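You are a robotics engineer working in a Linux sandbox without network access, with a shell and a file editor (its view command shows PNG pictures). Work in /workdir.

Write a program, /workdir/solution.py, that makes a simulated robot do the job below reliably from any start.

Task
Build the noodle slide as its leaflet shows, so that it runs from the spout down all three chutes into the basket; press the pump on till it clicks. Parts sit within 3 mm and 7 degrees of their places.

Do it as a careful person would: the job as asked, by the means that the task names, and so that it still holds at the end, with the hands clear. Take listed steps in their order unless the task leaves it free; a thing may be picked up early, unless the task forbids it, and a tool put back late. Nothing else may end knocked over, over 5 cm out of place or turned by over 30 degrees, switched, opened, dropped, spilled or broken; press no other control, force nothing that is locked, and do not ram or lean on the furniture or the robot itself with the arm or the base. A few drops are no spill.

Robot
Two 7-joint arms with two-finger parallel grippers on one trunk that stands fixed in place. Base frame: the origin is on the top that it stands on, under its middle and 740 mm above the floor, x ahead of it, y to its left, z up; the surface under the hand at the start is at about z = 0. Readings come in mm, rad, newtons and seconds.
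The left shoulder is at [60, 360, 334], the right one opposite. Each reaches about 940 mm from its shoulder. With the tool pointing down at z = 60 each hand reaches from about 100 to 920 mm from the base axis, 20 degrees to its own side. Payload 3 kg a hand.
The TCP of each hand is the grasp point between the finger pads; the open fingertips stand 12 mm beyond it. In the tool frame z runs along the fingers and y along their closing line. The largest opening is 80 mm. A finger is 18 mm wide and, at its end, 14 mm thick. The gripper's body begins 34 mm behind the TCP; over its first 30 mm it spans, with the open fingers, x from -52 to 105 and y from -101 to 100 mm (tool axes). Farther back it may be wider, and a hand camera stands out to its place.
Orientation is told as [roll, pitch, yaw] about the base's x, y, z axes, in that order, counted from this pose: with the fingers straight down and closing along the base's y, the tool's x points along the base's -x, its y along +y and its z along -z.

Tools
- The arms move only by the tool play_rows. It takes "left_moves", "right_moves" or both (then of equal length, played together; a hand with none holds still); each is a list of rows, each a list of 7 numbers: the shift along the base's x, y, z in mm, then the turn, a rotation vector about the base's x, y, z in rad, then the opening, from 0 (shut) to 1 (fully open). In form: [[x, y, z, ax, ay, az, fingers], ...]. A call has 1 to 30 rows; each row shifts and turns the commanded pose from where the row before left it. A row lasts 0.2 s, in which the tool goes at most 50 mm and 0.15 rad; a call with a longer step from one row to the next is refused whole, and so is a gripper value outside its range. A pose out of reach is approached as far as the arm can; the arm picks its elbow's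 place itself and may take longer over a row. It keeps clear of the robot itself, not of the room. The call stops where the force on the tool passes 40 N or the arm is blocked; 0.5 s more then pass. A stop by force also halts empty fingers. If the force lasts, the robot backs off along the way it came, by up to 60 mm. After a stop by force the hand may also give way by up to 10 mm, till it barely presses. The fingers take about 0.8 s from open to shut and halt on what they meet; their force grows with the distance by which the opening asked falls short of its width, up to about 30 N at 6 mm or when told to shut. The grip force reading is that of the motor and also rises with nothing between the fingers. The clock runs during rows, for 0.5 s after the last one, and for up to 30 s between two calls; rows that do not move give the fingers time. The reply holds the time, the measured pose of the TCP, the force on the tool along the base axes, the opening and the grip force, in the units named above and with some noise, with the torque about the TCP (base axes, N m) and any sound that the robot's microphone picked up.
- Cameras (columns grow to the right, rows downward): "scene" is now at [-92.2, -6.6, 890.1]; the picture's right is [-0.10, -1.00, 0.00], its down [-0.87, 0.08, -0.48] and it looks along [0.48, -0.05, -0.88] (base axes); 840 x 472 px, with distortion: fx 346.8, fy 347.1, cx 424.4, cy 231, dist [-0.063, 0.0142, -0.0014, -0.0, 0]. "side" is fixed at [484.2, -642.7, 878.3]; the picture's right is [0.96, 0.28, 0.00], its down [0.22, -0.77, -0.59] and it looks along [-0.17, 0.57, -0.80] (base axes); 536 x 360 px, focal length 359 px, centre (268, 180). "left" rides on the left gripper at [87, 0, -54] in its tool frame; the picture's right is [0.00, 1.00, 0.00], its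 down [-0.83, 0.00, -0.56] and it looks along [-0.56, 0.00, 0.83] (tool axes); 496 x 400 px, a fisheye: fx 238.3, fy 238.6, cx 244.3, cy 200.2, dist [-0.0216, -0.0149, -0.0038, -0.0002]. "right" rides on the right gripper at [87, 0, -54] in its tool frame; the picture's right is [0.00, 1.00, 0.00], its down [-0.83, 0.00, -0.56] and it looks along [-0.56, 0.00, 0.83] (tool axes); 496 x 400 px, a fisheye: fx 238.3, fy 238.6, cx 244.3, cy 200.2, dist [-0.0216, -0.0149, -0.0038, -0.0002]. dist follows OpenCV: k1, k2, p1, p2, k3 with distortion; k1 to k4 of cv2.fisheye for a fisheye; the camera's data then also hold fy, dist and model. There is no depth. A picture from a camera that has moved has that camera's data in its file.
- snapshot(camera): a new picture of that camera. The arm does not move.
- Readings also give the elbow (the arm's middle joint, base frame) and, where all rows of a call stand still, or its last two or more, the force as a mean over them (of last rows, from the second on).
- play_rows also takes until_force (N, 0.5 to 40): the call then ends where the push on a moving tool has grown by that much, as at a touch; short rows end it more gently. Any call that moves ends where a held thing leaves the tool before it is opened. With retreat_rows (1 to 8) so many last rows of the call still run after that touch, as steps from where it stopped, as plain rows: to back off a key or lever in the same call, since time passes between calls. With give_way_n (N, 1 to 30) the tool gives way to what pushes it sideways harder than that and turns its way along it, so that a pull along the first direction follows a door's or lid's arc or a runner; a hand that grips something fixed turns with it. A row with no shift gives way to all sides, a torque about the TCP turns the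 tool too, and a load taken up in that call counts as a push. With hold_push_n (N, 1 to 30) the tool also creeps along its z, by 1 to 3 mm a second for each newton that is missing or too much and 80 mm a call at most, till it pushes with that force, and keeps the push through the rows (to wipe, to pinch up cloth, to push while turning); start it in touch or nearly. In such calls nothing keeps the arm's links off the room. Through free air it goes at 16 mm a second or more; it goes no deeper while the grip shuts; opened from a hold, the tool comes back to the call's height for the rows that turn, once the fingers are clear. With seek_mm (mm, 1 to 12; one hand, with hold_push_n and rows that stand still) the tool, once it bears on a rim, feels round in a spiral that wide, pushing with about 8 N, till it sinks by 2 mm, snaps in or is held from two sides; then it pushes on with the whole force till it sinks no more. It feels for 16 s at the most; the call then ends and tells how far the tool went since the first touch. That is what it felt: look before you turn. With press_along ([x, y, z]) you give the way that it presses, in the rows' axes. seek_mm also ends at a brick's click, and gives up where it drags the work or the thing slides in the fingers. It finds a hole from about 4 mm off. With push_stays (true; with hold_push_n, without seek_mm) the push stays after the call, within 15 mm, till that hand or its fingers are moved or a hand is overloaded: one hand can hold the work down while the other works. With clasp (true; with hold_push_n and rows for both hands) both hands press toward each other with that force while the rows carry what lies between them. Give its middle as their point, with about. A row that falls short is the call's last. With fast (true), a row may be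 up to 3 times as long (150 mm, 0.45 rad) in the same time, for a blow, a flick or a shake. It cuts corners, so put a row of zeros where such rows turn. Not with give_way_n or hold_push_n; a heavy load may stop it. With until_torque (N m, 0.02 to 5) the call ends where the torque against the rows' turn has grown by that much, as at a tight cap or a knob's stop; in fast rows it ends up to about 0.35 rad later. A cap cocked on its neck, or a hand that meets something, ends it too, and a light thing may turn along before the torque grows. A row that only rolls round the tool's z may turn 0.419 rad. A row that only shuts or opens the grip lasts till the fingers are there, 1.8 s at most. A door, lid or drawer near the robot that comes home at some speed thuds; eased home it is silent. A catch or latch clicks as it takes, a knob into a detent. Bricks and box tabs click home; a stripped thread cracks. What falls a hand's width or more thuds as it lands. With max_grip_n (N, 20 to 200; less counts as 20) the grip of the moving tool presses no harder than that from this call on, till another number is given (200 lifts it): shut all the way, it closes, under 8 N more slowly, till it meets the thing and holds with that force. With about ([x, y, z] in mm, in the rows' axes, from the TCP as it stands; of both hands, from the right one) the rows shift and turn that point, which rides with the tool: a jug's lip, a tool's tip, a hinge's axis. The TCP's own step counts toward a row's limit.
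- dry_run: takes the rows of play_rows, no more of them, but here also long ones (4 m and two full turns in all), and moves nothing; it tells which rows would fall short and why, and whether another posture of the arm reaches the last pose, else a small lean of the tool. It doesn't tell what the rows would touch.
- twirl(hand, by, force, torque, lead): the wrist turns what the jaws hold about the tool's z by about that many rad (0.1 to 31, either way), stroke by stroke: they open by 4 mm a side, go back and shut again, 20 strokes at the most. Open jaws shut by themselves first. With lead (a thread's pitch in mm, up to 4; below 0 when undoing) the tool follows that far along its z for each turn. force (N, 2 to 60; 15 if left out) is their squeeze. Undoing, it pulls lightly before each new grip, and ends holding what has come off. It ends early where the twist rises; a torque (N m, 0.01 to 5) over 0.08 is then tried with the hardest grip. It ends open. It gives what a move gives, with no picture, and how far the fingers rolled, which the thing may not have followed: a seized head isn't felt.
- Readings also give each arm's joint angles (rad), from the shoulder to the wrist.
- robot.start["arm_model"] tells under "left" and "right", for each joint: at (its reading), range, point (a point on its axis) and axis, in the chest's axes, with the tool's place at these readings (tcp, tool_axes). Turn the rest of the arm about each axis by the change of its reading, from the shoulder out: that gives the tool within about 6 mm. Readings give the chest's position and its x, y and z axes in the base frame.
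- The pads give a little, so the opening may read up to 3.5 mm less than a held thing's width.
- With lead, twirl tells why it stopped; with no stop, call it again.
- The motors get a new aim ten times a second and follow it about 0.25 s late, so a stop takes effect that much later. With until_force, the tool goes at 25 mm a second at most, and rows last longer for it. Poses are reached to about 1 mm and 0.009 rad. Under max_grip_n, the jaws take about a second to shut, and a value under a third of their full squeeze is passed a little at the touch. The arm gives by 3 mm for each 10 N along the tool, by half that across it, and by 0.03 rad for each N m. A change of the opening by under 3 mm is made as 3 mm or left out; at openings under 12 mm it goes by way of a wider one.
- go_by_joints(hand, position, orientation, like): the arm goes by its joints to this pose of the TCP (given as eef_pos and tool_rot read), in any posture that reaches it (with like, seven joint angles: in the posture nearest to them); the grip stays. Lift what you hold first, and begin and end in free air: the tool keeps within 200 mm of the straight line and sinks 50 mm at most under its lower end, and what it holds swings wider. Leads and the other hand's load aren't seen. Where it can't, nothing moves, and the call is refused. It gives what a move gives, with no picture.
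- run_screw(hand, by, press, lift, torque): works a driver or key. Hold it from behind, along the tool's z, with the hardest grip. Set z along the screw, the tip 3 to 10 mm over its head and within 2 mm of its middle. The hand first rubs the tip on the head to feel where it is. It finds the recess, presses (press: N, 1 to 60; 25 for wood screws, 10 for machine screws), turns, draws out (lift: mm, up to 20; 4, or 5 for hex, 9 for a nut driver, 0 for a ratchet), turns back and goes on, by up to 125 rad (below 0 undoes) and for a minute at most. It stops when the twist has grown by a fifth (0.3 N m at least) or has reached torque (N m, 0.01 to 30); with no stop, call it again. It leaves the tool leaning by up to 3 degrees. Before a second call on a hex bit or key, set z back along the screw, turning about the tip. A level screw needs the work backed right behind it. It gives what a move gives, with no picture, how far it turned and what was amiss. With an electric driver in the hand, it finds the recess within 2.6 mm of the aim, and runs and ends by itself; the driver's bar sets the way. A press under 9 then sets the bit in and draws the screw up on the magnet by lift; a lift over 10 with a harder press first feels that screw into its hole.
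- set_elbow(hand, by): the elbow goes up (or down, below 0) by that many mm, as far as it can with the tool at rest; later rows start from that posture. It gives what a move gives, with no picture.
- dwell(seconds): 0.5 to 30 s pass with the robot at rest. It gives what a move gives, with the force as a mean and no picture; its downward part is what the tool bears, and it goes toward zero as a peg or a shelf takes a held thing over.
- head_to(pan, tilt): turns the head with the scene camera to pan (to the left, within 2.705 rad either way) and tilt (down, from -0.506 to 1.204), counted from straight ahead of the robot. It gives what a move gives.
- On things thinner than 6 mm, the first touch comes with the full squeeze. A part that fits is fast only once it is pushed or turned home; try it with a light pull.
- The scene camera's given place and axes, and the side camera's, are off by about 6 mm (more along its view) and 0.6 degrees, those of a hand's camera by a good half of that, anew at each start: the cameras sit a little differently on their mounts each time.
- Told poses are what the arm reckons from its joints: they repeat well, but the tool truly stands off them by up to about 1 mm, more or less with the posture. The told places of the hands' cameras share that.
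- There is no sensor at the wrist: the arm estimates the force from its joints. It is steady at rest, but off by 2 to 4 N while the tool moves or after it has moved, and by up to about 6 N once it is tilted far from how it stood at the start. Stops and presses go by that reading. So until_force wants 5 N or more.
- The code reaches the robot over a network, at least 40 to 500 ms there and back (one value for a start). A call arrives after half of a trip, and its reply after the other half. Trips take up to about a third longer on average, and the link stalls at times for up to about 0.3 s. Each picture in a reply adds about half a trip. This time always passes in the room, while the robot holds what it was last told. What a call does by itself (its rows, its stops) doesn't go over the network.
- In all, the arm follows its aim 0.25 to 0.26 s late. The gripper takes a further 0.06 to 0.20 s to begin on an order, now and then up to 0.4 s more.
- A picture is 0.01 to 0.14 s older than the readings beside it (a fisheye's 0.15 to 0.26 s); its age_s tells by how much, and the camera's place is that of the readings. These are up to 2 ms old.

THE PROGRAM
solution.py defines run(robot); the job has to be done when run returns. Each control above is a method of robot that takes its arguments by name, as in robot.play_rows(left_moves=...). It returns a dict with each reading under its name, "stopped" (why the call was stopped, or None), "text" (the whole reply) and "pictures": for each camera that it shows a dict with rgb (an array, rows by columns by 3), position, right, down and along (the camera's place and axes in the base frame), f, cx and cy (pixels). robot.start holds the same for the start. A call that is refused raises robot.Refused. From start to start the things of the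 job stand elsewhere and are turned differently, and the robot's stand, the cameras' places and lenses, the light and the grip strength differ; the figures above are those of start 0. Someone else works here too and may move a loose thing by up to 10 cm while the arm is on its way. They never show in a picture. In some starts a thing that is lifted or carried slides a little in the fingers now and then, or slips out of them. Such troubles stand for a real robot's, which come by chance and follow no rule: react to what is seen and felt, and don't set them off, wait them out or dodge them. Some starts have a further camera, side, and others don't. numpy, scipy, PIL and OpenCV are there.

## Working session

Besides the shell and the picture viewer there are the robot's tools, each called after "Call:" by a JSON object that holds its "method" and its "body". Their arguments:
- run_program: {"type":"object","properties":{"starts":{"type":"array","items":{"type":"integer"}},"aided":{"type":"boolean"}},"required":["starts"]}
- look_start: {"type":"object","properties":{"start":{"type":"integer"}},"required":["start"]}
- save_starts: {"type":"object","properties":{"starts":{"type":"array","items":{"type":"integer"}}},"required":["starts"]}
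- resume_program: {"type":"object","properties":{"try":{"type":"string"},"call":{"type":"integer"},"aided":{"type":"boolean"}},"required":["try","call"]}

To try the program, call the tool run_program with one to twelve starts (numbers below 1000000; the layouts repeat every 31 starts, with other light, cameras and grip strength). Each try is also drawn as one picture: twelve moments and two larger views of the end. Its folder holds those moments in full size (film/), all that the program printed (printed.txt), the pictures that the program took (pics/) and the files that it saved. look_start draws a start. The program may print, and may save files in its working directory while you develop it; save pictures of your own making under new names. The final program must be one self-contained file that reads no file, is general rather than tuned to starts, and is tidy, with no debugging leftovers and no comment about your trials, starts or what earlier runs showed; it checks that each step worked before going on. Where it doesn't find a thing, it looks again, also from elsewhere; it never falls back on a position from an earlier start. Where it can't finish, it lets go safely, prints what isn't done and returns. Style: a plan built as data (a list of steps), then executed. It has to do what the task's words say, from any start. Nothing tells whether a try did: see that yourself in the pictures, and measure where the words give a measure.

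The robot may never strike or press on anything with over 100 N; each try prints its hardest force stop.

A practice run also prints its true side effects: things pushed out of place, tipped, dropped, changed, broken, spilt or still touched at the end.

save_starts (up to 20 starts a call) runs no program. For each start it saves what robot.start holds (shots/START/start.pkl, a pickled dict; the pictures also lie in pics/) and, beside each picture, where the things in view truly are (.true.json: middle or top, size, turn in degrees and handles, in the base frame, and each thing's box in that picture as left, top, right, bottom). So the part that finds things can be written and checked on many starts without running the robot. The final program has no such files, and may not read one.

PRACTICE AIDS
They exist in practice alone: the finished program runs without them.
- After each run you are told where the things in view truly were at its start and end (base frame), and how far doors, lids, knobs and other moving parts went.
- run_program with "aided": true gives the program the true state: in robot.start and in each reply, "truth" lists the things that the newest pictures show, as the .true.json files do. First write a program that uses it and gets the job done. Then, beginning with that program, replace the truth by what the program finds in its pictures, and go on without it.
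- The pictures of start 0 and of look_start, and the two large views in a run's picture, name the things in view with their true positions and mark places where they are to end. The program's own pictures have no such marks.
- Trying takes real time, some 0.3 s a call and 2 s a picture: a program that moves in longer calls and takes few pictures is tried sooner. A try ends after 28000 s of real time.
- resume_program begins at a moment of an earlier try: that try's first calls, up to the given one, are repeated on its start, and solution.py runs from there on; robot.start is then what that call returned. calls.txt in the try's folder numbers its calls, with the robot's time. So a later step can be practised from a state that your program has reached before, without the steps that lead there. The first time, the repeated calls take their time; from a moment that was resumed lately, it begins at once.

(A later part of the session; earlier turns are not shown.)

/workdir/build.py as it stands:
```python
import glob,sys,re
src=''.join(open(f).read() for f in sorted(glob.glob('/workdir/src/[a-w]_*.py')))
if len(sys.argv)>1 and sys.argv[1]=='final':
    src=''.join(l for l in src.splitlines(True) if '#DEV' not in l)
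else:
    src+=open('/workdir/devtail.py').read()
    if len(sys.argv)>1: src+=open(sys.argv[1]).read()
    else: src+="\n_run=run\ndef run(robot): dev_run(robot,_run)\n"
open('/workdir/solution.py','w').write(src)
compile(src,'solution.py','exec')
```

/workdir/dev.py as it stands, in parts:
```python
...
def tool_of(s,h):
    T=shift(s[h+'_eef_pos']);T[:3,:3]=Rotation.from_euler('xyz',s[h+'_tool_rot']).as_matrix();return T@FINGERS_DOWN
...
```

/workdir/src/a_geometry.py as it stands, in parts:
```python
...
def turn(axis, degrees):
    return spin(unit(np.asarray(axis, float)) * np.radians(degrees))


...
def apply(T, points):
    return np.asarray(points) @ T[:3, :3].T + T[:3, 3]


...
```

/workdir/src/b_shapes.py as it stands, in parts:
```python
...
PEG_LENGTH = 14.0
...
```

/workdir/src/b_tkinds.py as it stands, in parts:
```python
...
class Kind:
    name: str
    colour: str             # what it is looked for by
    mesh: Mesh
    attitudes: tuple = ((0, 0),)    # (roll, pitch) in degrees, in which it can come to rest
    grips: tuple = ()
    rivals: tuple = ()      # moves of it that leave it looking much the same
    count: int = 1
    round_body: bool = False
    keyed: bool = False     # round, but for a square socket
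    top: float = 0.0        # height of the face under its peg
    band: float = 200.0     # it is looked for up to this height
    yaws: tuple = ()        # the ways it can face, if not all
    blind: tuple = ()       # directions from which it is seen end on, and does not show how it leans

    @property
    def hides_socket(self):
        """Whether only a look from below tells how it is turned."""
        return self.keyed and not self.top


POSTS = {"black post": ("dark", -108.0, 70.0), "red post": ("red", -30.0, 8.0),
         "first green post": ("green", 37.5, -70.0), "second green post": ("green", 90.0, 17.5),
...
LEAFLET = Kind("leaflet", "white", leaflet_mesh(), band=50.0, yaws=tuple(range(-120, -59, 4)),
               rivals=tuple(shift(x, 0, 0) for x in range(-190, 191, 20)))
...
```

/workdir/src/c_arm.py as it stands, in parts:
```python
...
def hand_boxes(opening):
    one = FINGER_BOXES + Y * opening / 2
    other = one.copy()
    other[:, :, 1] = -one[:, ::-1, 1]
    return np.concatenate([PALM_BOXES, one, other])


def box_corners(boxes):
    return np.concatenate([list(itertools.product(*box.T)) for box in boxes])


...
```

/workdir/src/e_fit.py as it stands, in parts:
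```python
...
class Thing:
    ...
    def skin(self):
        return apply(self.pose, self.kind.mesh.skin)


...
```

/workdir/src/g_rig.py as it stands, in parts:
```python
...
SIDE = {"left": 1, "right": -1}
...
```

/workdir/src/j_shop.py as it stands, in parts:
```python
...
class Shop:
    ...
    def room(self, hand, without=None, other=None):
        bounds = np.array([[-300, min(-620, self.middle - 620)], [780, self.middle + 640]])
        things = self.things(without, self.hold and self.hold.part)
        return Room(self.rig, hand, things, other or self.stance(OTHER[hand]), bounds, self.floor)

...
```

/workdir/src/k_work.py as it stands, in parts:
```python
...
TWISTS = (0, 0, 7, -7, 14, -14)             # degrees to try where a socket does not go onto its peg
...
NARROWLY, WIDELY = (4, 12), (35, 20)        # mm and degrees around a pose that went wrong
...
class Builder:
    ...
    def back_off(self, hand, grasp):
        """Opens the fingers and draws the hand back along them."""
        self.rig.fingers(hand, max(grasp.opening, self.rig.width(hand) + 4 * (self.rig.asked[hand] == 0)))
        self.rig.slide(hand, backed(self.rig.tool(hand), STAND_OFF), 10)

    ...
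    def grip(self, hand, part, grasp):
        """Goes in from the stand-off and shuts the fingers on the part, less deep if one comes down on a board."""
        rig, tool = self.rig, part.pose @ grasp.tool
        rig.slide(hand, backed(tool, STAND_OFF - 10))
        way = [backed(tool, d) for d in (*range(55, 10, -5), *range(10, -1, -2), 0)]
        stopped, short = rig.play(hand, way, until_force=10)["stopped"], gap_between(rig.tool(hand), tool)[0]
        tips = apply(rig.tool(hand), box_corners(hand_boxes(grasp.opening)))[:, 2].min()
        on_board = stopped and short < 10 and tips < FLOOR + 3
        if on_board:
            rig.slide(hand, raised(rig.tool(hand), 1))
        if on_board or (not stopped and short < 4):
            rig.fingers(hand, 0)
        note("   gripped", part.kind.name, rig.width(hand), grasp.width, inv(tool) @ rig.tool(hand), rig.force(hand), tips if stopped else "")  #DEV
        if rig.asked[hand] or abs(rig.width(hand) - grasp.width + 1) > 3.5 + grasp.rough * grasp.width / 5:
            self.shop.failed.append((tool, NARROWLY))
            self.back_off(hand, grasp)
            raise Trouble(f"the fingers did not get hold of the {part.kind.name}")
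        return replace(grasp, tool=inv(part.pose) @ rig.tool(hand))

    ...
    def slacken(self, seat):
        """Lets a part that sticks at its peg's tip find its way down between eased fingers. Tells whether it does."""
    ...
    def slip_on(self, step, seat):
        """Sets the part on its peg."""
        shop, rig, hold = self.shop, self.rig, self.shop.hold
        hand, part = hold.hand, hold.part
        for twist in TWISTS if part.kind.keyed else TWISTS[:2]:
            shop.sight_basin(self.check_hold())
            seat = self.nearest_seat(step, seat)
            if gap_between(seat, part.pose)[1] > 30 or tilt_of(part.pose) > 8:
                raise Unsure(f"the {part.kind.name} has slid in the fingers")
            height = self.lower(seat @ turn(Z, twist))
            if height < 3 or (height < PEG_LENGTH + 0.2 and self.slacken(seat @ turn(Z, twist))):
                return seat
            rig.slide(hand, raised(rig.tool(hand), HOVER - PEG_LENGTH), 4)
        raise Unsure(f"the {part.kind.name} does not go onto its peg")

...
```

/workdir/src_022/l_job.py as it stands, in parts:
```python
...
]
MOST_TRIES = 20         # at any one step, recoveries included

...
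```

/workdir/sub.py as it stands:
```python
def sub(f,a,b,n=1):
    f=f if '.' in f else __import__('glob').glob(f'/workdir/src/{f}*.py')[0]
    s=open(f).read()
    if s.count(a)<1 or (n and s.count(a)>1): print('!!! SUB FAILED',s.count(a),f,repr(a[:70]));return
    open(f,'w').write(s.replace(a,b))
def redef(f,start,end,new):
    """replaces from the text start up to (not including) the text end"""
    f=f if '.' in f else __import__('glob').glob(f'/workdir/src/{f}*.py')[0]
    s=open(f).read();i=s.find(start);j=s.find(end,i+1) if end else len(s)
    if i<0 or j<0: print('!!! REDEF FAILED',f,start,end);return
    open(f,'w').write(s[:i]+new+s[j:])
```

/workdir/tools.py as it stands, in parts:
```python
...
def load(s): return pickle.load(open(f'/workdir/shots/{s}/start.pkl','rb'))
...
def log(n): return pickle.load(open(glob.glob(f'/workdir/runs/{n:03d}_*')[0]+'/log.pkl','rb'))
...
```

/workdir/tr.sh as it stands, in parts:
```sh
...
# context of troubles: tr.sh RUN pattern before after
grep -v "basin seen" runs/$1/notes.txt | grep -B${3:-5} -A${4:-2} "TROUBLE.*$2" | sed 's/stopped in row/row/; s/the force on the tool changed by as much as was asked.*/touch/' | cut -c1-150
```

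```bash
cd /workdir && sleep 200; grep -h "LOWER" tmp/y3_*.txt | awk '{o=$4;n=$6; if(o<3){a+=o*o;b+=n*n;c++} else d++} END{print c,d,sqrt(a/c),sqrt(b/c)}'; grep "LOWER" tmp/y3_*.txt | awk '$4>3' | cut -c8-90; sed -n '/^284/,/^320/p' tmp/y3_146.txt | cut -c1-130
```

```text
79 48 0.924286 0.84254
145.txt:81    LOWER old 11.2 new 11.5 foot diff [0.4 0.4]
145.txt:148    LOWER old 12.4 new 12.8 foot diff [-0.7  0. ]
145.txt:220    LOWER old 11.3 new 11.9 foot diff [-0.  -0.5]
145.txt:281    LOWER old 11.4 new 11.4 foot diff [ 0. -0.]
146.txt:160    LOWER old 9.5 new 9.6 foot diff [ 0.3 -0.2]
146.txt:192    LOWER old 12.9 new 12.3 foot diff [0.3 0.3]
146.txt:236    LOWER old 13.3 new 12.7 foot diff [0.3 0.1]
146.txt:289    LOWER old 14.3 new 14.0 foot diff [-0.7  0.4]
146.txt:294    LOWER old 15.1 new 14.5 foot diff [-0.6  0.4]
146.txt:301    LOWER old 15.7 new 15.2 foot diff [-0.8  0.4]
146.txt:307    LOWER old 14.3 new 13.7 foot diff [-0.2  0.2]
146.txt:312    LOWER old 16.0 new 15.6 foot diff [-1.   0.7]
146.txt:318    LOWER old 14.8 new 14.5 foot diff [0.  0.3]
146.txt:329    LOWER old 14.8 new 14.9 foot diff [0.  0.1]
146.txt:335    LOWER old 14.9 new 14.9 foot diff [0.  0.2]
146.txt:343    LOWER old 15.0 new 15.1 foot diff [0. 0.]
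146.txt:351    LOWER old 15.6 new 15.0 foot diff [-0.7  0.3]
146.txt:358    LOWER old 14.8 new 15.6 foot diff [ 0.5 -0. ]
146.txt:363    LOWER old 15.6 new 15.2 foot diff [-0.6  0.4]
146.txt:376    LOWER old 13.9 new 11.6 foot diff [-1.2  0.5]
146.txt:429    LOWER old 12.5 new 12.6 foot diff [-0. -0.]
146.txt:500    LOWER old 12.6 new 12.3 foot diff [ 0.4 -0.1]
147.txt:157    LOWER old 11.7 new 12.3 foot diff [ 0.1 -0. ]
147.txt:190    LOWER old 11.5 new 11.8 foot diff [-0.1  0. ]
147.txt:254    LOWER old 12.1 new 11.7 foot diff [ 0.5 -0. ]
147.txt:276    LOWER old 11.8 new 11.3 foot diff [-0.3 -0.3]
148.txt:92    LOWER old 11.8 new 11.2 foot diff [-0.  -0.8]
148.txt:311    LOWER old 11.8 new 11.6 foot diff [-0.1 -0. ]
148.txt:578    LOWER old 16.1 new 15.1 foot diff [-2.7 -0.4]
148.txt:584    LOWER old 6.3 new 5.1 foot diff [-3.  -0.4]
149.txt:71    LOWER old 4.2 new 3.9 foot diff [0.2 0.3]
149.txt:239    LOWER old 13.2 new 13.2 foot diff [0. 0.]
149.txt:329    LOWER old 12.0 new 11.5 foot diff [-0.5 -0.1]
149.txt:478    LOWER old 12.8 new 11.8 foot diff [-0. -0.]
149.txt:494    LOWER old 12.5 new 11.6 foot diff [ 0.2 -0.1]
149.txt:515    LOWER old 4.3 new 3.9 foot diff [-0.1 -0.1]
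150.txt:67    LOWER old 11.5 new 10.8 foot diff [-0.1  0.8]
150.txt:210    LOWER old 13.5 new 13.5 foot diff [0.  0.5]
150.txt:248    LOWER old 12.1 new 11.9 foot diff [ 0.  -0.1]
150.txt:381    LOWER old 15.9 new 15.9 foot diff [-1.  -5.3]
150.txt:389    LOWER old 15.5 new 15.5 foot diff [-0.8 -4.1]
150.txt:396    LOWER old 12.7 new 12.6 foot diff [-0.4 -2.5]
151.txt:115    LOWER old 3.4 new 3.0 foot diff [0.3 0.5]
151.txt:293    LOWER old 12.4 new 12.3 foot diff [-0.1  0. ]
152.txt:71    LOWER old 12.2 new 12.4 foot diff [0.1 0.2]
152.txt:129    LOWER old 11.5 new 11.3 foot diff [-0.3  0.1]
152.txt:254    LOWER old 12.6 new 12.3 foot diff [-0.2 -0. ]
152.txt:278    LOWER old 12.3 new 11.8 foot diff [-0.  -0.4]
284 joint 45 1 old <0.1 0.1 2.0|1.0 0.2 0.5> 0.33 still <0.0 0.3 0.1|0.7 -0.3 1.4> 0.29 loose 0.33 -
286 joint 45 1 old <0.8 -0.8 2.3|0.1 -0.5 1.2> 0.27 still <0.1 -0.4 2.0|0.5 0.2 0.9> 0.27 loose 0.27 K
289    LOWER old 14.3 new 14.0 foot diff [-0.7  0.4]
291 joint 45 1 old <0.9 -0.7 2.6|0.3 -0.5 1.2> 0.27 still <0.3 -0.2 2.0|0.6 0.0 1.2> 0.27 loose 0.26 K
294    LOWER old 15.1 new 14.5 foot diff [-0.6  0.4]
296 joint 45 1 old <1.1 -0.8 2.5|0.1 -0.9 0.3> 0.25 still <0.3 -0.4 2.0|0.4 -0.0 1.0> 0.28 loose 0.25 K
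301    LOWER old 15.7 new 15.2 foot diff [-0.8  0.4]
303 joint 45 1 old <0.7 -0.2 2.5|0.8 -0.3 0.9> 0.27 still <0.5 -0.0 2.0|0.8 -0.2 1.6> 0.27 loose 0.27 K
307    LOWER old 14.3 new 13.7 foot diff [-0.2  0.2]
309 joint 45 1 old <1.4 -1.1 2.4|-0.3 -1.3 0.9> 0.25 still <0.4 -0.4 1.9|0.4 -0.2 1.1> 0.25 loose 0.24 K
312    LOWER old 16.0 new 15.6 foot diff [-1.   0.7]
314 joint 45 1 old <0.6 -0.3 2.2|0.5 -0.3 0.7> 0.27 still <0.6 -0.1 1.9|0.8 -0.3 1.2> 0.28 loose 0.29 K
318    LOWER old 14.8 new 14.5 foot diff [0.  0.3]
fit joint (third green post): the joint does not go onto its peg
323 joint 45 2 old <0.2 -0.3 -0.4|-0.0 -0.6 2.1> 0.30 still <1.3 0.7 1.8|1.6 -1.2 0.3> 0.27 loose 0.30 -
326 joint 45 1 old <1.1 -0.7 2.6|0.2 -1.0 -0.0> 0.27 still <-0.3 -1.0 -0.4|-0.7 -0.0 2.2> 0.24 loose 0.27 -
329    LOWER old 14.8 new 14.9 foot diff [0.  0.1]
331 joint 45 1 old <1.1 -0.6 2.5|0.3 -0.9 0.2> 0.25 still <1.1 -0.4 2.6|0.6 -0.9 -0.1> 0.26 loose 0.26 K
335    LOWER old 14.9 new 14.9 foot diff [0.  0.2]
337 joint 45 1 old <0.9 -0.4 2.5|0.5 -0.6 0.8> 0.26 still <0.9 -0.4 2.6|0.6 -0.6 0.7> 0.26 loose 0.26 K
343    LOWER old 15.0 new 15.1 foot diff [0. 0.]
345 joint 45 1 old <1.6 -0.6 3.1|0.5 -1.4 0.7> 0.24 still <0.9 -0.3 2.6|0.8 -0.6 0.6> 0.26 loose 0.24 K
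351    LOWER old 15.6 new 15.0 foot diff [-0.7  0.3]
353 joint 45 1 old <0.1 -0.5 1.8|0.2 0.1 1.5> 0.28 still <0.6 -0.5 2.6|0.4 -0.3 0.8> 0.27 loose 0.29 K
358    LOWER old 14.8 new 15.6 foot diff [ 0.5 -0. ]
360 joint 45 1 old <1.2 -1.0 3.0|-0.1 -0.8 1.9> 0.26 still <0.6 -0.7 2.6|0.2 -0.2 2.0> 0.28 loose 0.26 K
363    LOWER old 15.6 new 15.2 foot diff [-0.6  0.4]
fit joint (third green post): the joint does not go onto its peg
368 joint 45 2 old <0.2 -0.2 -0.4|-0.1 -0.6 3.0> 0.31 still <1.4 1.0 2.4|2.0 -1.3 1.1> 0.25 loose 0.31 -
371 joint 45 1 old <1.1 -1.1 2.0|-0.5 -0.9 2.5> 0.25 still <-0.1 -0.7 -0.3|-0.6 -0.2 3.0> 0.23 loose 0.26 K
376    LOWER old 13.9 new 11.6 foot diff [-1.2  0.5]
fit joint (third green post): the joint is not where it was
408 joint 90 1 old <-0.5 0.6 0.3|0.5 0.1 0.7> 0.29 still <0.1 0.5 0.0|0.6 -0.2 1.0> 0.26 loose 0.29 K
415 joint 90 2 old <0.0 0.3 -0.5|0.7 0.4 0.8> 0.24 still <-0.0 0.4 -0.3|0.6 0.3 0.8> 0.25 loose 0.24 -
424 joint 15 1 old <1.2 -0.7 1.0|-0.4 -0.4 -0.2> 0.35 still <0.4 -0.3 0.3|-0.5 -0.6 0.7> 0.29 loose 0.35 -
426 joint 15 1 old <1.2 -0.7 1.0|-0.4 -0.3 -0.4> 0.32 still <1.2 -0.7 1.0|-0.5 -0.4 -0.4> 0.32 loose 0.32 K
429    LOWER old 12.5 new 12.6 foot diff [-0. -0.]
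444 joint 112 1 old <-0.1 0.4 -0.6|0.9 -0.8 1.0> 0.40 still <-0.0 0.4 -0.0|1.3 -0.5 1.2> 0.38 loose 0.40 K
449 joint 112 2 old <0.0 0.3 0.0|0.3 0.7 1.3> 0.32 still <-0.0 0.3 -0.1|0.2 0.5 2.0> 0.32 loose 0.32 -
458 joint 0 1 old <0.5 -0.6 1.4|-0.3 -0.0 -0.3> 0.37 still <0.5 -0.0 0.6|-0.6 0.0 -0.3> 0.32 loose 0.37 -
460 joint 0 1 old <0.4 -0.4 1.2|-0.4 0.1 -0.8> 0.37 still <0.4 -0.6 1.4|-0.2 0.1 -0.9> 0.37 loose 0.37 K
463    LOWER old 0.6 new 0.8 foot diff [ 0.  -0.1]
476 chute 5 1 old <-0.6 0.5 -0.0|0.4 0.0 -0.0> 0.40 still <-0.4 0.7 -0.0|0.7 0.1 -0.1> 0.38 loose 0.40 K
478 chute 5 1 old <-0.6 0.5 -0.0|0.4 0.0 -0.0> 0.44 still <-0.5 0.7 -0.0|0.7 0.0 -0.1> 0.44 loose 0.44 K
482    LOWER old -0.3 new -0.3 foot diff [0.  0.2]
495 riser 0 1 old <-0.3 0.1 0.8|0.0 -0.1 1.2> 0.28 still <-0.4 0.1 0.2|0.0 0.2 1.5> 0.26 loose 0.28 K
497 riser 0 1 old <-1.2 -0.2 0.7|-0.1 0.3 0.7> 0.25 still <-0.7 -0.3 0.3|-0.2 0.4 0.7> 0.24 loose 0.24 K
500    LOWER old 12.6 new 12.3 foot diff [ 0.4 -0.1]
517 spout 0 1 old <-0.8 0.6 0.9|1.1 3.2 0.4> 0.24 still <0.3 0.4 0.2|0.7 -0.3 -0.3> 0.19 loose 0.24 -
519 spout 0 1 old <-0.4 0.3 0.3|0.1 3.2 -0.3> 0.25 still <-0.9 0.6 0.8|1.1 3.5 0.0> 0.28 loose 0.25 K
522    LOWER old 1.8 new 2.3 foot diff [-0.5  0.3]
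The slide is built.
```

```bash
cd /workdir && export OMP_NUM_THREADS=1 OPENBLAS_NUM_THREADS=1 && cat > y4.py <<'E'
from dev import *
for run in sorted(glob.glob('/workdir/runs/03[01]_*')+glob.glob('/workdir/runs/028_*')):
    S,L,n0=pickle.load(open(run+'/log.pkl','rb'))
    first=min(pickle.load(open(run+'/states.pkl','rb'))[0])
    st=pickle.load(open(run+'/states.pkl','rb'))[0][first]
    lf=[t for t in st['loose'] if t[0]=='leaflet']
    back=apply(lf[0][1],LEAFLET.mesh.corners)[:,0].max() if lf else 0
    mx=[0,0]
    for i,(n,k,r) in enumerate(L,1):
        if n=='snapshot' or isinstance(r,str): continue
        for h in SIDE:
            P=apply(tool_of(r,h),box_corners(hand_boxes(80.)))
            mx[i>first]=max(mx[i>first],P[:,0].max() if i>3 else 0)
    P=max(apply(tool_of(S,h),box_corners(hand_boxes(80.)))[:,0].max() for h in SIDE)
    print(run[-12:],'back %.0f'%back,'start %.0f survey %.0f later %.0f'%(P,*mx))
E
python y4.py
```

```text
028_start124 back 725 start 723 survey 519 later 758
028_start127 back 695 start 537 survey 518 later 727
028_start130 back 708 start 670 survey 535 later 654
028_start131 back 712 start 686 survey 518 later 758
028_start132 back 714 start 664 survey 522 later 733
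028_start133 back 716 start 682 survey 519 later 659
028_start134 back 726 start 747 survey 533 later 664
028_start136 back 716 start 627 survey 519 later 597
030_start137 back 696 start 654 survey 519 later 682
030_start138 back 723 start 557 survey 635 later 635
030_start139 back 719 start 635 survey 519 later 703
030_start140 back 691 start 616 survey 547 later 686
030_start141 back 718 start 599 survey 519 later 667
030_start142 back 709 start 613 survey 536 later 617
030_start143 back 728 start 677 survey 518 later 723
030_start144 back 721 start 712 survey 519 later 600
031_start145 back 695 start 747 survey 518 later 600
031_start146 back 715 start 605 survey 520 later 653
031_start147 back 717 start 622 survey 520 later 683
031_start148 back 716 start 746 survey 734 later 757
031_start149 back 719 start 721 survey 519 later 666
031_start150 back 671 start 621 survey 519 later 729
031_start151 back 693 start 695 survey 520 later 697
031_start152 back 723 start 716 survey 522 later 687
```

```bash
cd /workdir && python - <<'E'
from sub import *
sub('j_shop', """        bounds = np.array([[-300, min(-620, self.middle - 620)], [780, self.middle + 640]])
""", """        bounds = np.array([[-300, min(-620, self.middle - 620)], [self.back + 30, self.middle + 640]])
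""")
sub('j_shop', """    @property
    def built(self):""", """    @property
    def back(self):
        \"\"\"How far ahead the workplace ends: the leaflet stands before the wall.\"\"\"
        return next((thing.skin[:, 0].max() for thing in self.loose if thing.kind is LEAFLET), 730.0)

    @property
    def built(self):""")
sub('k_work', """            self.shop.failed.append((tool, NARROWLY))
            self.back_off(hand, grasp)
""", """            self.shop.failed.append((tool, NARROWLY))
            self.shop.strays += [part] * (part in self.shop.loose)
            self.back_off(hand, grasp)
""")
sub('l_job', "MOST_TRIES = 20 ", "MOST_TRIES = 30 ")
sub('k_work', """        for twist in TWISTS if part.kind.keyed else TWISTS[:2]:
""", """        for attempt, twist in enumerate(TWISTS if part.kind.keyed else TWISTS[:2]):
""")
sub('k_work', """            if height < 3 or (height < PEG_LENGTH + 0.2 and self.slacken(seat @ turn(Z, twist))):
""", """            on_the_bevel = height < PEG_LENGTH + (2.5 if attempt > 1 or hold.troubles else 0.2)
            if height < 3 or (on_the_bevel and self.slacken(seat @ turn(Z, twist))):
""")
E
grep -n "on_the_bevel" -B8 -A5 src/k_work.py; python build.py
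```

```text
207-        shop, rig, hold = self.shop, self.rig, self.shop.hold
208-        hand, part = hold.hand, hold.part
209-        for attempt, twist in enumerate(TWISTS if part.kind.keyed else TWISTS[:2]):
210-            shop.sight_basin(self.check_hold())
211-            seat = self.nearest_seat(step, seat)
212-            if gap_between(seat, part.pose)[1] > 30 or tilt_of(part.pose) > 8:
213-                raise Unsure(f"the {part.kind.name} has slid in the fingers")
214-            height = self.lower(seat @ turn(Z, twist))
215:            on_the_bevel = height < PEG_LENGTH + (2.5 if attempt > 1 or hold.troubles else 0.2)
216:            if height < 3 or (on_the_bevel and self.slacken(seat @ turn(Z, twist))):
217-                return seat
218-            rig.slide(hand, raised(rig.tool(hand), HOVER - PEG_LENGTH), 4)
219-        raise Unsure(f"the {part.kind.name} does not go onto its peg")
220-
221-    def leave(self, step, seat):
```

Call:
{"method": "run_program", "body": {"starts": [153,154,156,157,159,160,166,181]}}

```text
start 153: the program ran to its end; ended at 924 s after 431 calls; force stops 0; side effects: none; picture: runs/032_start153/film.png
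truly, at the start (base frame, mm): noodle slide basin middle [375.0, 86.0, 25.0], turned -92.0 degrees; bamboo joint middle [221.0, -290.0, 36.0], turned 169.0 degrees; bamboo chute middle [217.0, 514.0, 25.0], turned 51.0 degrees; bamboo joint middle [314.0, -326.0, 36.0], turned 68.0 degrees; bamboo joint middle [481.0, -217.0, 36.0], turned -104.0 degrees; bamboo chute middle [326.0, 397.0, 32.0], turned -89.0 degrees; bamboo joint middle [438.0, -127.0, 36.0], turned 164.0 degrees; bamboo joint middle [348.0, -159.0, 36.0], turned -86.0 degrees; bamboo joint middle [245.0, -210.0, 36.0], turned -14.0 degrees; bamboo chute middle [461.0, 370.0, 32.0], turned -93.0 degrees; noodle basket middle [189.0, -134.0, 33.0], turned -75.0 degrees; spring onion dish middle [352.0, -235.0, 25.0], turned 100.0 degrees; riser pipe middle [463.0, -301.0, 85.0], turned -85.0 degrees; water spout middle [379.0, 352.0, 26.0], turned -77.0 degrees; water pump middle [427.0, -240.0, 28.0], turned 146.0 degrees; noodle slide leaflet middle [642.0, 33.0, 133.0], turned -86.0 degrees
truly, at the end (base frame, mm): noodle slide basin middle [375.0, 86.0, 25.0], turned -92.0 degrees; bamboo joint middle [445.0, 81.0, 106.0], turned -92.0 degrees; bamboo chute middle [445.0, 82.0, 186.0], turned -91.0 degrees; bamboo joint middle [445.0, 81.0, 148.0], turned 178.0 degrees; bamboo joint middle [390.0, -5.0, 106.0], turned -92.0 degrees; bamboo chute middle [390.0, -5.0, 144.0], turned 178.0 degrees; bamboo joint middle [304.0, 51.0, 64.0], turned 178.0 degrees; bamboo joint middle [389.0, -5.0, 64.0], turned 178.0 degrees; bamboo joint middle [445.0, 81.0, 64.0], turned -1.0 degrees; bamboo chute middle [304.0, 50.0, 102.0], turned 88.0 degrees; noodle basket middle [316.0, 164.0, 29.0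], turned -28.0 degrees; spring onion dish middle [384.0, 116.0, 53.0], turned 177.0 degrees; riser pipe middle [448.0, 192.0, 158.0], turned -94.0 degrees; water spout middle [447.0, 174.0, 239.0], turned -93.0 degrees; water pump middle [448.0, 192.0, 66.0], turned -92.0 degrees
fit dish (red post): the fingers did not get hold of the dish
fit pump (black post): the pump is not where it was
The slide is built.
calls 431 pics 101 cpu 150 clock [923.7]

start 154: the program ran to its end; ended at 1083 s after 450 calls; force stops 0; side effects: none; picture: runs/032_start154/film.png
truly, at the start (base frame, mm): noodle slide basin middle [374.0, -28.0, 25.0], turned -90.0 degrees; bamboo joint middle [270.0, -427.0, 36.0], turned 166.0 degrees; bamboo chute middle [190.0, 157.0, 32.0], turned -177.0 degrees; bamboo joint middle [208.0, -159.0, 15.0], turned 175.0 degrees; bamboo joint middle [199.0, -392.0, 36.0], turned -127.0 degrees; bamboo chute middle [359.0, 256.0, 32.0], turned -90.0 degrees; bamboo joint middle [206.0, -450.0, 36.0], turned 160.0 degrees; bamboo joint middle [369.0, -262.0, 36.0], turned 63.0 degrees; bamboo joint middle [220.0, -322.0, 36.0], turned -60.0 degrees; bamboo chute middle [435.0, 268.0, 32.0], turned -87.0 degrees; noodle basket middle [444.0, -257.0, 33.0], turned -93.0 degrees; spring onion dish middle [522.0, -380.0, 17.0], turned 3.0 degrees; riser pipe middle [445.0, -427.0, 85.0], turned -93.0 degrees; water spout middle [430.0, 425.0, 26.0], turned 2.0 degrees; water pump middle [376.0, -402.0, 28.0], turned 154.0 degrees; noodle slide leaflet middle [641.0, 54.0, 133.0], turned -82.0 degrees
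truly, at the end (base frame, mm): noodle slide basin middle [374.0, -28.0, 25.0], turned -90.0 degrees; bamboo joint middle [444.0, -31.0, 64.0], turned -90.0 degrees; bamboo chute middle [304.0, -66.0, 102.0], turned 89.0 degrees; bamboo joint middle [444.0, -31.0, 148.0], turned -91.0 degrees; bamboo joint middle [391.0, -118.0, 106.0], turned 179.0 degrees; bamboo chute middle [392.0, -118.0, 144.0], turned 180.0 degrees; bamboo joint middle [444.0, -30.0, 106.0], turned -91.0 degrees; bamboo joint middle [304.0, -65.0, 64.0], turned 90.0 degrees; bamboo joint middle [391.0, -118.0, 64.0], turned -91.0 degrees; bamboo chute middle [444.0, -30.0, 186.0], turned -91.0 degrees; noodle basket middle [312.0, 49.0, 29.0], turned -75.0 degrees; spring onion dish middle [382.0, 2.0, 53.0], turned 91.0 degrees; riser pipe middle [444.0, 80.0, 158.0], turned 0.0 degrees; water spout middle [444.0, 62.0, 239.0], turned -90.0 degrees; water pump middle [444.0, 80.0, 66.0], turned 0.0 degrees
fit pump (black post): the pump is not where it was
fit joint (second green post): the joint is not where it was
fit joint (second green post): the joint is not where it was
The slide is built.
calls 450 pics 108 cpu 144 clock [1083.3]

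start 156: the program ran to its end; ended at 1328 s after 505 calls; force stops 0; side effects: none; picture: runs/032_start156/film.png
truly, at the start (base frame, mm): noodle slide basin middle [388.0, 103.0, 25.0], turned -91.0 degrees; bamboo joint middle [264.0, -99.0, 36.0], turned -99.0 degrees; bamboo chute middle [219.0, 359.0, 32.0], turned 57.0 degrees; bamboo joint middle [240.0, -195.0, 36.0], turned -90.0 degrees; bamboo joint middle [171.0, -51.0, 15.0], turned 47.0 degrees; bamboo chute middle [375.0, 358.0, 32.0], turned -69.0 degrees; bamboo joint middle [442.0, -57.0, 27.0], turned 176.0 degrees; bamboo joint middle [393.0, -156.0, 36.0], turned 131.0 degrees; bamboo joint middle [214.0, -346.0, 36.0], turned -168.0 degrees; bamboo chute middle [455.0, 366.0, 32.0], turned -90.0 degrees; noodle basket middle [523.0, -188.0, 31.0], turned -61.0 degrees; spring onion dish middle [304.0, -308.0, 25.0], turned 109.0 degrees; riser pipe middle [465.0, -305.0, 85.0], turned -90.0 degrees; water spout middle [297.0, 507.0, 26.0], turned -166.0 degrees; water pump middle [382.0, -263.0, 28.0], turned -155.0 degrees; noodle slide leaflet middle [644.0, 122.0, 133.0], turned -86.0 degrees
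truly, at the end (base frame, mm): noodle slide basin middle [388.0, 103.0, 25.0], turned -91.0 degrees; bamboo joint middle [318.0, 66.0, 64.0], turned -91.0 degrees; bamboo chute middle [458.0, 101.0, 186.0], turned -89.0 degrees; bamboo joint middle [458.0, 100.0, 106.0], turned 90.0 degrees; bamboo joint middle [458.0, 100.0, 148.0], turned 1.0 degrees; bamboo chute middle [318.0, 65.0, 102.0], turned 89.0 degrees; bamboo joint middle [458.0, 100.0, 64.0], turned -180.0 degrees; bamboo joint middle [405.0, 13.0, 64.0], turned 179.0 degrees; bamboo joint middle [404.0, 13.0, 106.0], turned 179.0 degrees; bamboo chute middle [405.0, 13.0, 144.0], turned 179.0 degrees; noodle basket middle [327.0, 180.0, 29.0], turned 136.0 degrees; spring onion dish middle [397.0, 133.0, 53.0], turned -91.0 degrees; riser pipe middle [459.0, 210.0, 158.0], turned -1.0 degrees; water spout middle [459.0, 193.0, 239.0], turned -91.0 degrees; water pump middle [459.0, 210.0, 66.0], turned 180.0 degrees
fit pump (black post): the pump is not where it was
fit joint (second green post): the left hand ended 202 mm and 68 degrees short (stopped in row 5 (left hand): the held thing left the tool; the commanded pose is now the measured one)
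fit joint (third green post): the joint is not where it was
fit riser (black post): the riser is not where it was
The slide is built.
calls 505 pics 114 cpu 178 clock [1327.7]

start 157: the program ran to its end; ended at 730 s after 361 calls; force stops 0; side effects: none; picture: runs/032_start157/film.png
truly, at the start (base frame, mm): noodle slide basin middle [357.0, 196.0, 25.0], turned -84.0 degrees; bamboo joint middle [202.0, 13.0, 36.0], turned -95.0 degrees; bamboo chute middle [194.0, 520.0, 32.0], turned 7.0 degrees; bamboo joint middle [358.0, -18.0, 36.0], turned -20.0 degrees; bamboo joint middle [385.0, -86.0, 36.0], turned -72.0 degrees; bamboo chute middle [343.0, 471.0, 32.0], turned -88.0 degrees; bamboo joint middle [210.0, -42.0, 36.0], turned -5.0 degrees; bamboo joint middle [317.0, -74.0, 36.0], turned -117.0 degrees; bamboo joint middle [301.0, -4.0, 36.0], turned -154.0 degrees; bamboo chute middle [465.0, 496.0, 32.0], turned -177.0 degrees; noodle basket middle [492.0, -91.0, 33.0], turned 169.0 degrees; spring onion dish middle [399.0, -183.0, 25.0], turned 14.0 degrees; riser pipe middle [465.0, -205.0, 85.0], turned -90.0 degrees; water spout middle [296.0, 622.0, 26.0], turned 114.0 degrees; water pump middle [299.0, -263.0, 25.0], turned -49.0 degrees; noodle slide leaflet middle [667.0, 265.0, 133.0], turned -90.0 degrees
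truly, at the end (base frame, mm): noodle slide basin middle [357.0, 196.0, 25.0], turned -84.0 degrees; bamboo joint middle [384.0, 109.0, 106.0], turned -85.0 degrees; bamboo chute middle [427.0, 202.0, 186.0], turned -81.0 degrees; bamboo joint middle [384.0, 108.0, 64.0], turned 95.0 degrees; bamboo joint middle [427.0, 201.0, 148.0], turned -82.0 degrees; bamboo chute middle [292.0, 151.0, 102.0], turned 96.0 degrees; bamboo joint middle [427.0, 201.0, 106.0], turned 8.0 degrees; bamboo joint middle [427.0, 201.0, 64.0], turned 7.0 degrees; bamboo joint middle [292.0, 151.0, 64.0], turned -175.0 degrees; bamboo chute middle [385.0, 109.0, 144.0], turned -176.0 degrees; noodle basket middle [289.0, 264.0, 29.0], turned -119.0 degrees; spring onion dish middle [362.0, 226.0, 53.0], turned 96.0 degrees; riser pipe middle [416.0, 311.0, 158.0], turned -85.0 degrees; water spout middle [417.0, 293.0, 239.0], turned -85.0 degrees; water pump middle [416.0, 311.0, 66.0], turned -84.0 degrees
The slide is built.
calls 361 pics 80 cpu 94 clock [730.2]

start 159: the program ran to its end; ended at 971 s after 430 calls; force stops 0; side effects: none; picture: runs/032_start159/film.png
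truly, at the start (base frame, mm): noodle slide basin middle [355.0, 190.0, 25.0], turned -90.0 degrees; bamboo joint middle [224.0, -67.0, 36.0], turned 94.0 degrees; bamboo chute middle [523.0, 559.0, 24.0], turned -90.0 degrees; bamboo joint middle [230.0, -141.0, 36.0], turned 93.0 degrees; bamboo joint middle [457.0, -148.0, 36.0], turned -101.0 degrees; bamboo chute middle [331.0, 594.0, 32.0], turned 99.0 degrees; bamboo joint middle [273.0, -218.0, 36.0], turned 94.0 degrees; bamboo joint middle [343.0, 36.0, 32.0], turned 69.0 degrees; bamboo joint middle [146.0, -208.0, 15.0], turned -89.0 degrees; bamboo chute middle [423.0, 569.0, 32.0], turned 101.0 degrees; noodle basket middle [455.0, -35.0, 33.0], turned -90.0 degrees; spring onion dish middle [395.0, -130.0, 25.0], turned -90.0 degrees; riser pipe middle [465.0, -205.0, 85.0], turned -90.0 degrees; water spout middle [166.0, 496.0, 16.0], turned -153.0 degrees; water pump middle [281.0, -92.0, 28.0], turned 158.0 degrees; noodle slide leaflet middle [644.0, 218.0, 133.0], turned -86.0 degrees
truly, at the end (base frame, mm): noodle slide basin middle [355.0, 190.0, 25.0], turned -90.0 degrees; bamboo joint middle [285.0, 153.0, 64.0], turned 91.0 degrees; bamboo chute middle [425.0, 188.0, 186.0], turned -89.0 degrees; bamboo joint middle [373.0, 100.0, 106.0], turned 90.0 degrees; bamboo joint middle [373.0, 100.0, 64.0], turned 180.0 degrees; bamboo chute middle [374.0, 101.0, 144.0], turned -179.0 degrees; bamboo joint middle [425.0, 188.0, 64.0], turned -179.0 degrees; bamboo joint middle [425.0, 188.0, 148.0], turned -178.0 degrees; bamboo joint middle [425.0, 188.0, 106.0], turned -88.0 degrees; bamboo chute middle [285.0, 152.0, 102.0], turned 91.0 degrees; noodle basket middle [292.0, 266.0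, 29.0], turned -17.0 degrees; spring onion dish middle [363.0, 220.0, 53.0], turned -90.0 degrees; riser pipe middle [425.0, 298.0, 158.0], turned 1.0 degrees; water spout middle [425.0, 281.0, 239.0], turned -89.0 degrees; water pump middle [425.0, 299.0, 66.0], turned -1.0 degrees
fit pump (black post): the pump is not where it was
fit joint (third green post): the right hand finds no clear way to the left one
The slide is built.
calls 430 pics 97 cpu 121 clock [971.0]

start 160: the program ran to its end; ended at 871 s after 406 calls; force stops 0; side effects: none; picture: runs/032_start160/film.png
truly, at the start (base frame, mm): noodle slide basin middle [323.0, 93.0, 25.0], turned -85.0 degrees; bamboo joint middle [205.0, -315.0, 36.0], turned -17.0 degrees; bamboo chute middle [230.0, 399.0, 32.0], turned -110.0 degrees; bamboo joint middle [219.0, -218.0, 36.0], turned 19.0 degrees; bamboo joint middle [373.0, -130.0, 36.0], turned 88.0 degrees; bamboo chute middle [342.0, 378.0, 32.0], turned -83.0 degrees; bamboo joint middle [265.0, -338.0, 36.0], turned -68.0 degrees; bamboo joint middle [211.0, -104.0, 36.0], turned -70.0 degrees; bamboo joint middle [273.0, -272.0, 36.0], turned -15.0 degrees; bamboo chute middle [480.0, 401.0, 32.0], turned -90.0 degrees; noodle basket middle [481.0, -157.0, 33.0], turned 2.0 degrees; spring onion dish middle [461.0, -243.0, 25.0], turned -95.0 degrees; riser pipe middle [465.0, -305.0, 85.0], turned -90.0 degrees; water spout middle [315.0, 533.0, 26.0], turned 174.0 degrees; water pump middle [338.0, -342.0, 28.0], turned 30.0 degrees; noodle slide leaflet middle [651.0, 48.0, 133.0], turned -94.0 degrees
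truly, at the end (base frame, mm): noodle slide basin middle [323.0, 93.0, 25.0], turned -85.0 degrees; bamboo joint middle [393.0, 97.0, 106.0], turned 95.0 degrees; bamboo chute middle [392.0, 98.0, 186.0], turned -85.0 degrees; bamboo joint middle [348.0, 5.0, 106.0], turned 5.0 degrees; bamboo joint middle [348.0, 5.0, 64.0], turned 95.0 degrees; bamboo chute middle [257.0, 48.0, 102.0], turned 95.0 degrees; bamboo joint middle [393.0, 97.0, 148.0], turned 5.0 degrees; bamboo joint middle [257.0, 49.0, 64.0], turned -85.0 degrees; bamboo joint middle [393.0, 96.0, 64.0], turned 5.0 degrees; bamboo chute middle [349.0, 5.0, 144.0], turned -176.0 degrees; noodle basket middle [255.0, 162.0, 29.0], turned 64.0 degrees; spring onion dish middle [328.0, 124.0, 53.0], turned -85.0 degrees; riser pipe middle [383.0, 206.0, 158.0], turned 6.0 degrees; water spout middle [384.0, 189.0, 239.0], turned -85.0 degrees; water pump middle [383.0, 207.0, 66.0], turned 95.0 degrees
fit pump (black post): the pump is not where it was
The slide is built.
calls 406 pics 91 cpu 108 clock [870.5]

start 166: the program ran to its end; ended at 938 s after 425 calls; force stops 0; side effects: none; picture: runs/032_start166/film.png
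truly, at the start (base frame, mm): noodle slide basin middle [366.0, 94.0, 25.0], turned -88.0 degrees; bamboo joint middle [239.0, -292.0, 36.0], turned 21.0 degrees; bamboo chute middle [207.0, 434.0, 32.0], turned -13.0 degrees; bamboo joint middle [463.0, -224.0, 36.0], turned -139.0 degrees; bamboo joint middle [351.0, -114.0, 36.0], turned -74.0 degrees; bamboo chute middle [341.0, 374.0, 32.0], turned -92.0 degrees; bamboo joint middle [369.0, -199.0, 36.0], turned 19.0 degrees; bamboo joint middle [352.0, -321.0, 36.0], turned 5.0 degrees; bamboo joint middle [400.0, -320.0, 36.0], turned 163.0 degrees; bamboo chute middle [490.0, 474.0, 32.0], turned -76.0 degrees; noodle basket middle [477.0, -124.0, 33.0], turned -98.0 degrees; spring onion dish middle [238.0, -197.0, 25.0], turned 121.0 degrees; riser pipe middle [457.0, -300.0, 85.0], turned -91.0 degrees; water spout middle [252.0, 279.0, 26.0], turned 8.0 degrees; water pump middle [225.0, -120.0, 28.0], turned -169.0 degrees; noodle slide leaflet middle [662.0, 6.0, 133.0], turned -88.0 degrees
truly, at the end (base frame, mm): noodle slide basin middle [366.0, 94.0, 25.0], turned -88.0 degrees; bamboo joint middle [386.0, 4.0, 106.0], turned 92.0 degrees; bamboo chute middle [387.0, 4.0, 144.0], turned -178.0 degrees; bamboo joint middle [436.0, 93.0, 148.0], turned 1.0 degrees; bamboo joint middle [297.0, 54.0, 64.0], turned -89.0 degrees; bamboo chute middle [297.0, 53.0, 102.0], turned 91.0 degrees; bamboo joint middle [386.0, 4.0, 64.0], turned 2.0 degrees; bamboo joint middle [436.0, 93.0, 64.0], turned -88.0 degrees; bamboo joint middle [436.0, 93.0, 106.0], turned 1.0 degrees; bamboo chute middle [436.0, 94.0, 186.0], turned -89.0 degrees; noodle basket middle [302.0, 168.0, 29.0], turned -133.0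 degrees; spring onion dish middle [373.0, 124.0, 53.0], turned -179.0 degrees; riser pipe middle [432.0, 204.0, 158.0], turned -88.0 degrees; water spout middle [433.0, 186.0, 239.0], turned -88.0 degrees; water pump middle [432.0, 204.0, 66.0], turned 92.0 degrees
fit pump (black post): the pump is not where it was
fit joint (second green post): the right hand ended 51 mm and 10 degrees short (stopped in row 8 (right hand): the held thing left the tool; the commanded pose is now the measured one)
The slide is built.
calls 425 pics 96 cpu 122 clock [937.9]

start 181: the program ran to its end; ended at 1302 s after 535 calls; force stops 1, the hardest at 40 N; side effects: none; picture: runs/032_start181/film.png
truly, at the start (base frame, mm): noodle slide basin middle [291.0, 150.0, 25.0], turned -91.0 degrees; bamboo joint middle [171.0, -186.0, 36.0], turned -139.0 degrees; bamboo chute middle [140.0, 484.0, 29.0], turned 6.0 degrees; bamboo joint middle [202.0, -287.0, 36.0], turned 164.0 degrees; bamboo joint middle [271.0, -274.0, 36.0], turned -17.0 degrees; bamboo chute middle [311.0, 424.0, 32.0], turned -88.0 degrees; bamboo joint middle [152.0, -243.0, 36.0], turned -18.0 degrees; bamboo joint middle [187.0, -33.0, 36.0], turned 65.0 degrees; bamboo joint middle [323.0, -283.0, 36.0], turned -8.0 degrees; bamboo chute middle [445.0, 434.0, 32.0], turned -87.0 degrees; noodle basket middle [430.0, -92.0, 33.0], turned 171.0 degrees; spring onion dish middle [331.0, -102.0, 25.0], turned 123.0 degrees; riser pipe middle [415.0, -255.0, 85.0], turned -90.0 degrees; water spout middle [308.0, 571.0, 26.0], turned 148.0 degrees; water pump middle [410.0, -192.0, 28.0], turned 97.0 degrees; noodle slide leaflet middle [604.0, 164.0, 133.0], turned -87.0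 degrees
truly, at the end (base frame, mm): noodle slide basin middle [291.0, 150.0, 25.0], turned -91.0 degrees; bamboo joint middle [308.0, 59.0, 64.0], turned 179.0 degrees; bamboo chute middle [362.0, 148.0, 186.0], turned -90.0 degrees; bamboo joint middle [362.0, 147.0, 148.0], turned -180.0 degrees; bamboo joint middle [361.0, 146.0, 64.0], turned 89.0 degrees; bamboo chute middle [221.0, 112.0, 102.0], turned 89.0 degrees; bamboo joint middle [308.0, 60.0, 106.0], turned -91.0 degrees; bamboo joint middle [221.0, 113.0, 64.0], turned 89.0 degrees; bamboo joint middle [362.0, 147.0, 106.0], turned -90.0 degrees; bamboo chute middle [309.0, 60.0, 144.0], turned 180.0 degrees; noodle basket middle [230.0, 227.0, 29.0], turned -147.0 degrees; spring onion dish middle [300.0, 180.0, 53.0], turned 89.0 degrees; riser pipe middle [363.0, 257.0, 158.0], turned -91.0 degrees; water spout middle [363.0, 238.0, 239.0], turned -91.0 degrees; water pump middle [363.0, 257.0, 66.0], turned 179.0 degrees
fit pump (black post): the pump is not where it was
fit joint (third green post): the joint is not where it was
fit chute (third green post): the chute is not where it was
fit chute (third green post): the chute is not where it was
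fit chute (third green post): the chute is not where it was
fit chute (third green post): the chute is not where it was
fit chute (third green post): the chute is not where it was
The slide is built.
calls 535 pics 129 cpu 466 clock [1302.2]
```

```bash
cd /workdir; grep -v "basin seen" runs/032_start181/notes.txt | sed -n '/STEP fit chute (third/,/STEP fit riser/p' | cut -c1-150 | sed 's/the force on the tool changed by as much as was asked.*/touch/' | head -90; grep -B3 -A2 "passed its limit" runs/032_start181/notes.txt | cut -c1-130
```

```text
328 STEP fit chute (third green post) 3
328 effort chute c2
328 pick left (150.7 485.7 6.2 y6.6 t21.7) (158.9 486.4 57.7 y-168.0 t45.0) 66.62
333    loose seen <0.7 -0.4 0.1|-0.7 0.6 0.1> 0.08 0.24
333 TROUBLE the chute is not where it was
347 chute (150.9 484.8 5.9 y5.9 t21.6) 0.36 5
347 STEP fit chute (third green post) 3
347 effort chute c2
347 pick left (150.9 484.8 5.9 y5.9 t21.6) (158.9 486.7 57.7 y-168.0 t45.0) 66.26
351    loose seen <1.1 0.0 -0.1|0.8 0.2 0.4> 0.07 0.46
351 TROUBLE the chute is not where it was
365 chute (150.4 484.9 5.3 y6.0 t21.6) 0.37 5
365 STEP fit chute (third green post) 3
365 effort chute c2
365 pick left (150.4 484.9 5.3 y6.0 t21.6) (159.0 486.6 57.7 y-168.0 t45.0) 66.31
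369    loose seen <1.4 -0.4 0.7|0.5 0.2 0.5> 0.08 1.14
369 TROUBLE the chute is not where it was
383 chute (150.9 485.5 6.0 y5.9 t21.6) 0.38 5
383 STEP fit chute (third green post) 3
383 effort chute c2
383 pick left (150.9 485.5 6.0 y5.9 t21.6) (158.9 486.9 57.7 y-168.0 t45.0) 66.39
387    loose seen <0.9 -0.7 0.1|0.5 0.3 0.8> 0.10 1.07
387 TROUBLE the chute is not where it was
401 chute (150.9 485.0 5.7 y6.0 t21.6) 0.37 5
401 STEP fit chute (third green post) 3
401 effort chute c2
401 pick left (150.9 485.0 5.7 y6.0 t21.6) (159.0 486.8 57.7 y-168.0 t45.0) 66.30
405    loose seen <0.9 0.3 -0.1|0.8 0.1 0.0> 0.10 0.17
405 TROUBLE the chute is not where it was
419 chute (150.5 485.2 5.6 y6.0 t21.4) 0.36 5
419 STEP fit chute (third green post) 3
419 effort chute c2
419 pick left (150.5 485.2 5.6 y6.0 t21.4) (158.9 486.7 57.7 y-168.0 t45.0) 66.22
423    loose seen <1.3 -0.2 0.3|0.5 0.1 0.5> 0.25 0.69
423 chute (151.0 485.1 5.9 y6.0 t21.5) 0.34 6
426    gripped chute 39.50 41.80 <-1.1 -1.2 -0.1|0.1 0.0 0.3> [0.1 3.3 1.3] 
428    held seen <-0.2 -0.5 0.1|-0.6 11.4 -4.6> 0.33 24
430 hand over (400.0 270.0 230.0 y-119.6 t118.5) (375.4 232.6 215.7 y56.6 t26.1)
436    held seen <-2.3 0.4 2.2|-0.1 2.1 -0.1> 0.37 1
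439    gripped chute 38.60 40.00 <-0.0 -0.2 0.2|-0.0 -0.3 -0.5> [-1.4 -0.4 0.8] 
443    held seen <0.3 -0.2 0.2|0.7 1.1 -0.8> 0.31 24
443 deliver right (386.6 -103.3 53.1 y44.7 t11.4)
444 aside (400.7 -89.1 8.0 y45.0 t0.0)
445    stop: stopped in row 15 (right hand): touch
445    set down (400.8 -88.9 7.8 y44.9 t0.3) [-1.2 -1.0 2.7]
458 chute (401.1 -87.8 8.0 y44.9 t0.0) 0.40 4
458 STEP fit chute (third green post) 3
458 pick right (401.1 -87.8 8.0 y44.9 t0.0) (401.2 -87.8 51.2 y-135.1 t5.0) 5.00
461    loose seen <0.1 -0.0 -0.2|-0.3 0.4 -0.0> 0.48 0.35
461 chute (401.2 -87.6 7.9 y44.9 t0.0) 0.41 5
464    gripped chute 38.60 40.00 <1.2 -0.2 0.3|0.1 0.1 -0.4> [-0.2 -0.6 1.9] 
466    held seen <0.4 -0.3 0.2|-0.9 -0.3 -0.2> 0.43 1
466 deliver right (361.3 145.3 205.2 y90.2 t4.7)
468    held seen <0.0 -0.0 0.1|-0.1 0.0 -0.0> 0.45 1
471    lowered [-0.1 0.5 -0.0 -0.0 0.2 -0.1] [-0.5 -2.2 4.1]
474    placed <-0.2 0.1 -0.6|-0.2 -0.0 -0.2> 0.48
474 STEP fit riser (black post) 1
146 STEP press pump (black post) 0
153    stop: stopped in row 17 (right hand): the force on the tool changed by as much as was asked; the
153    pressed 12 -16.68 []
154    stop: stopped in row 9 (right hand): the force on the tool passed its limit at 40 N (the reading
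154    sound: heard snap
154    pressed 18 -17.58 ['snap']
```

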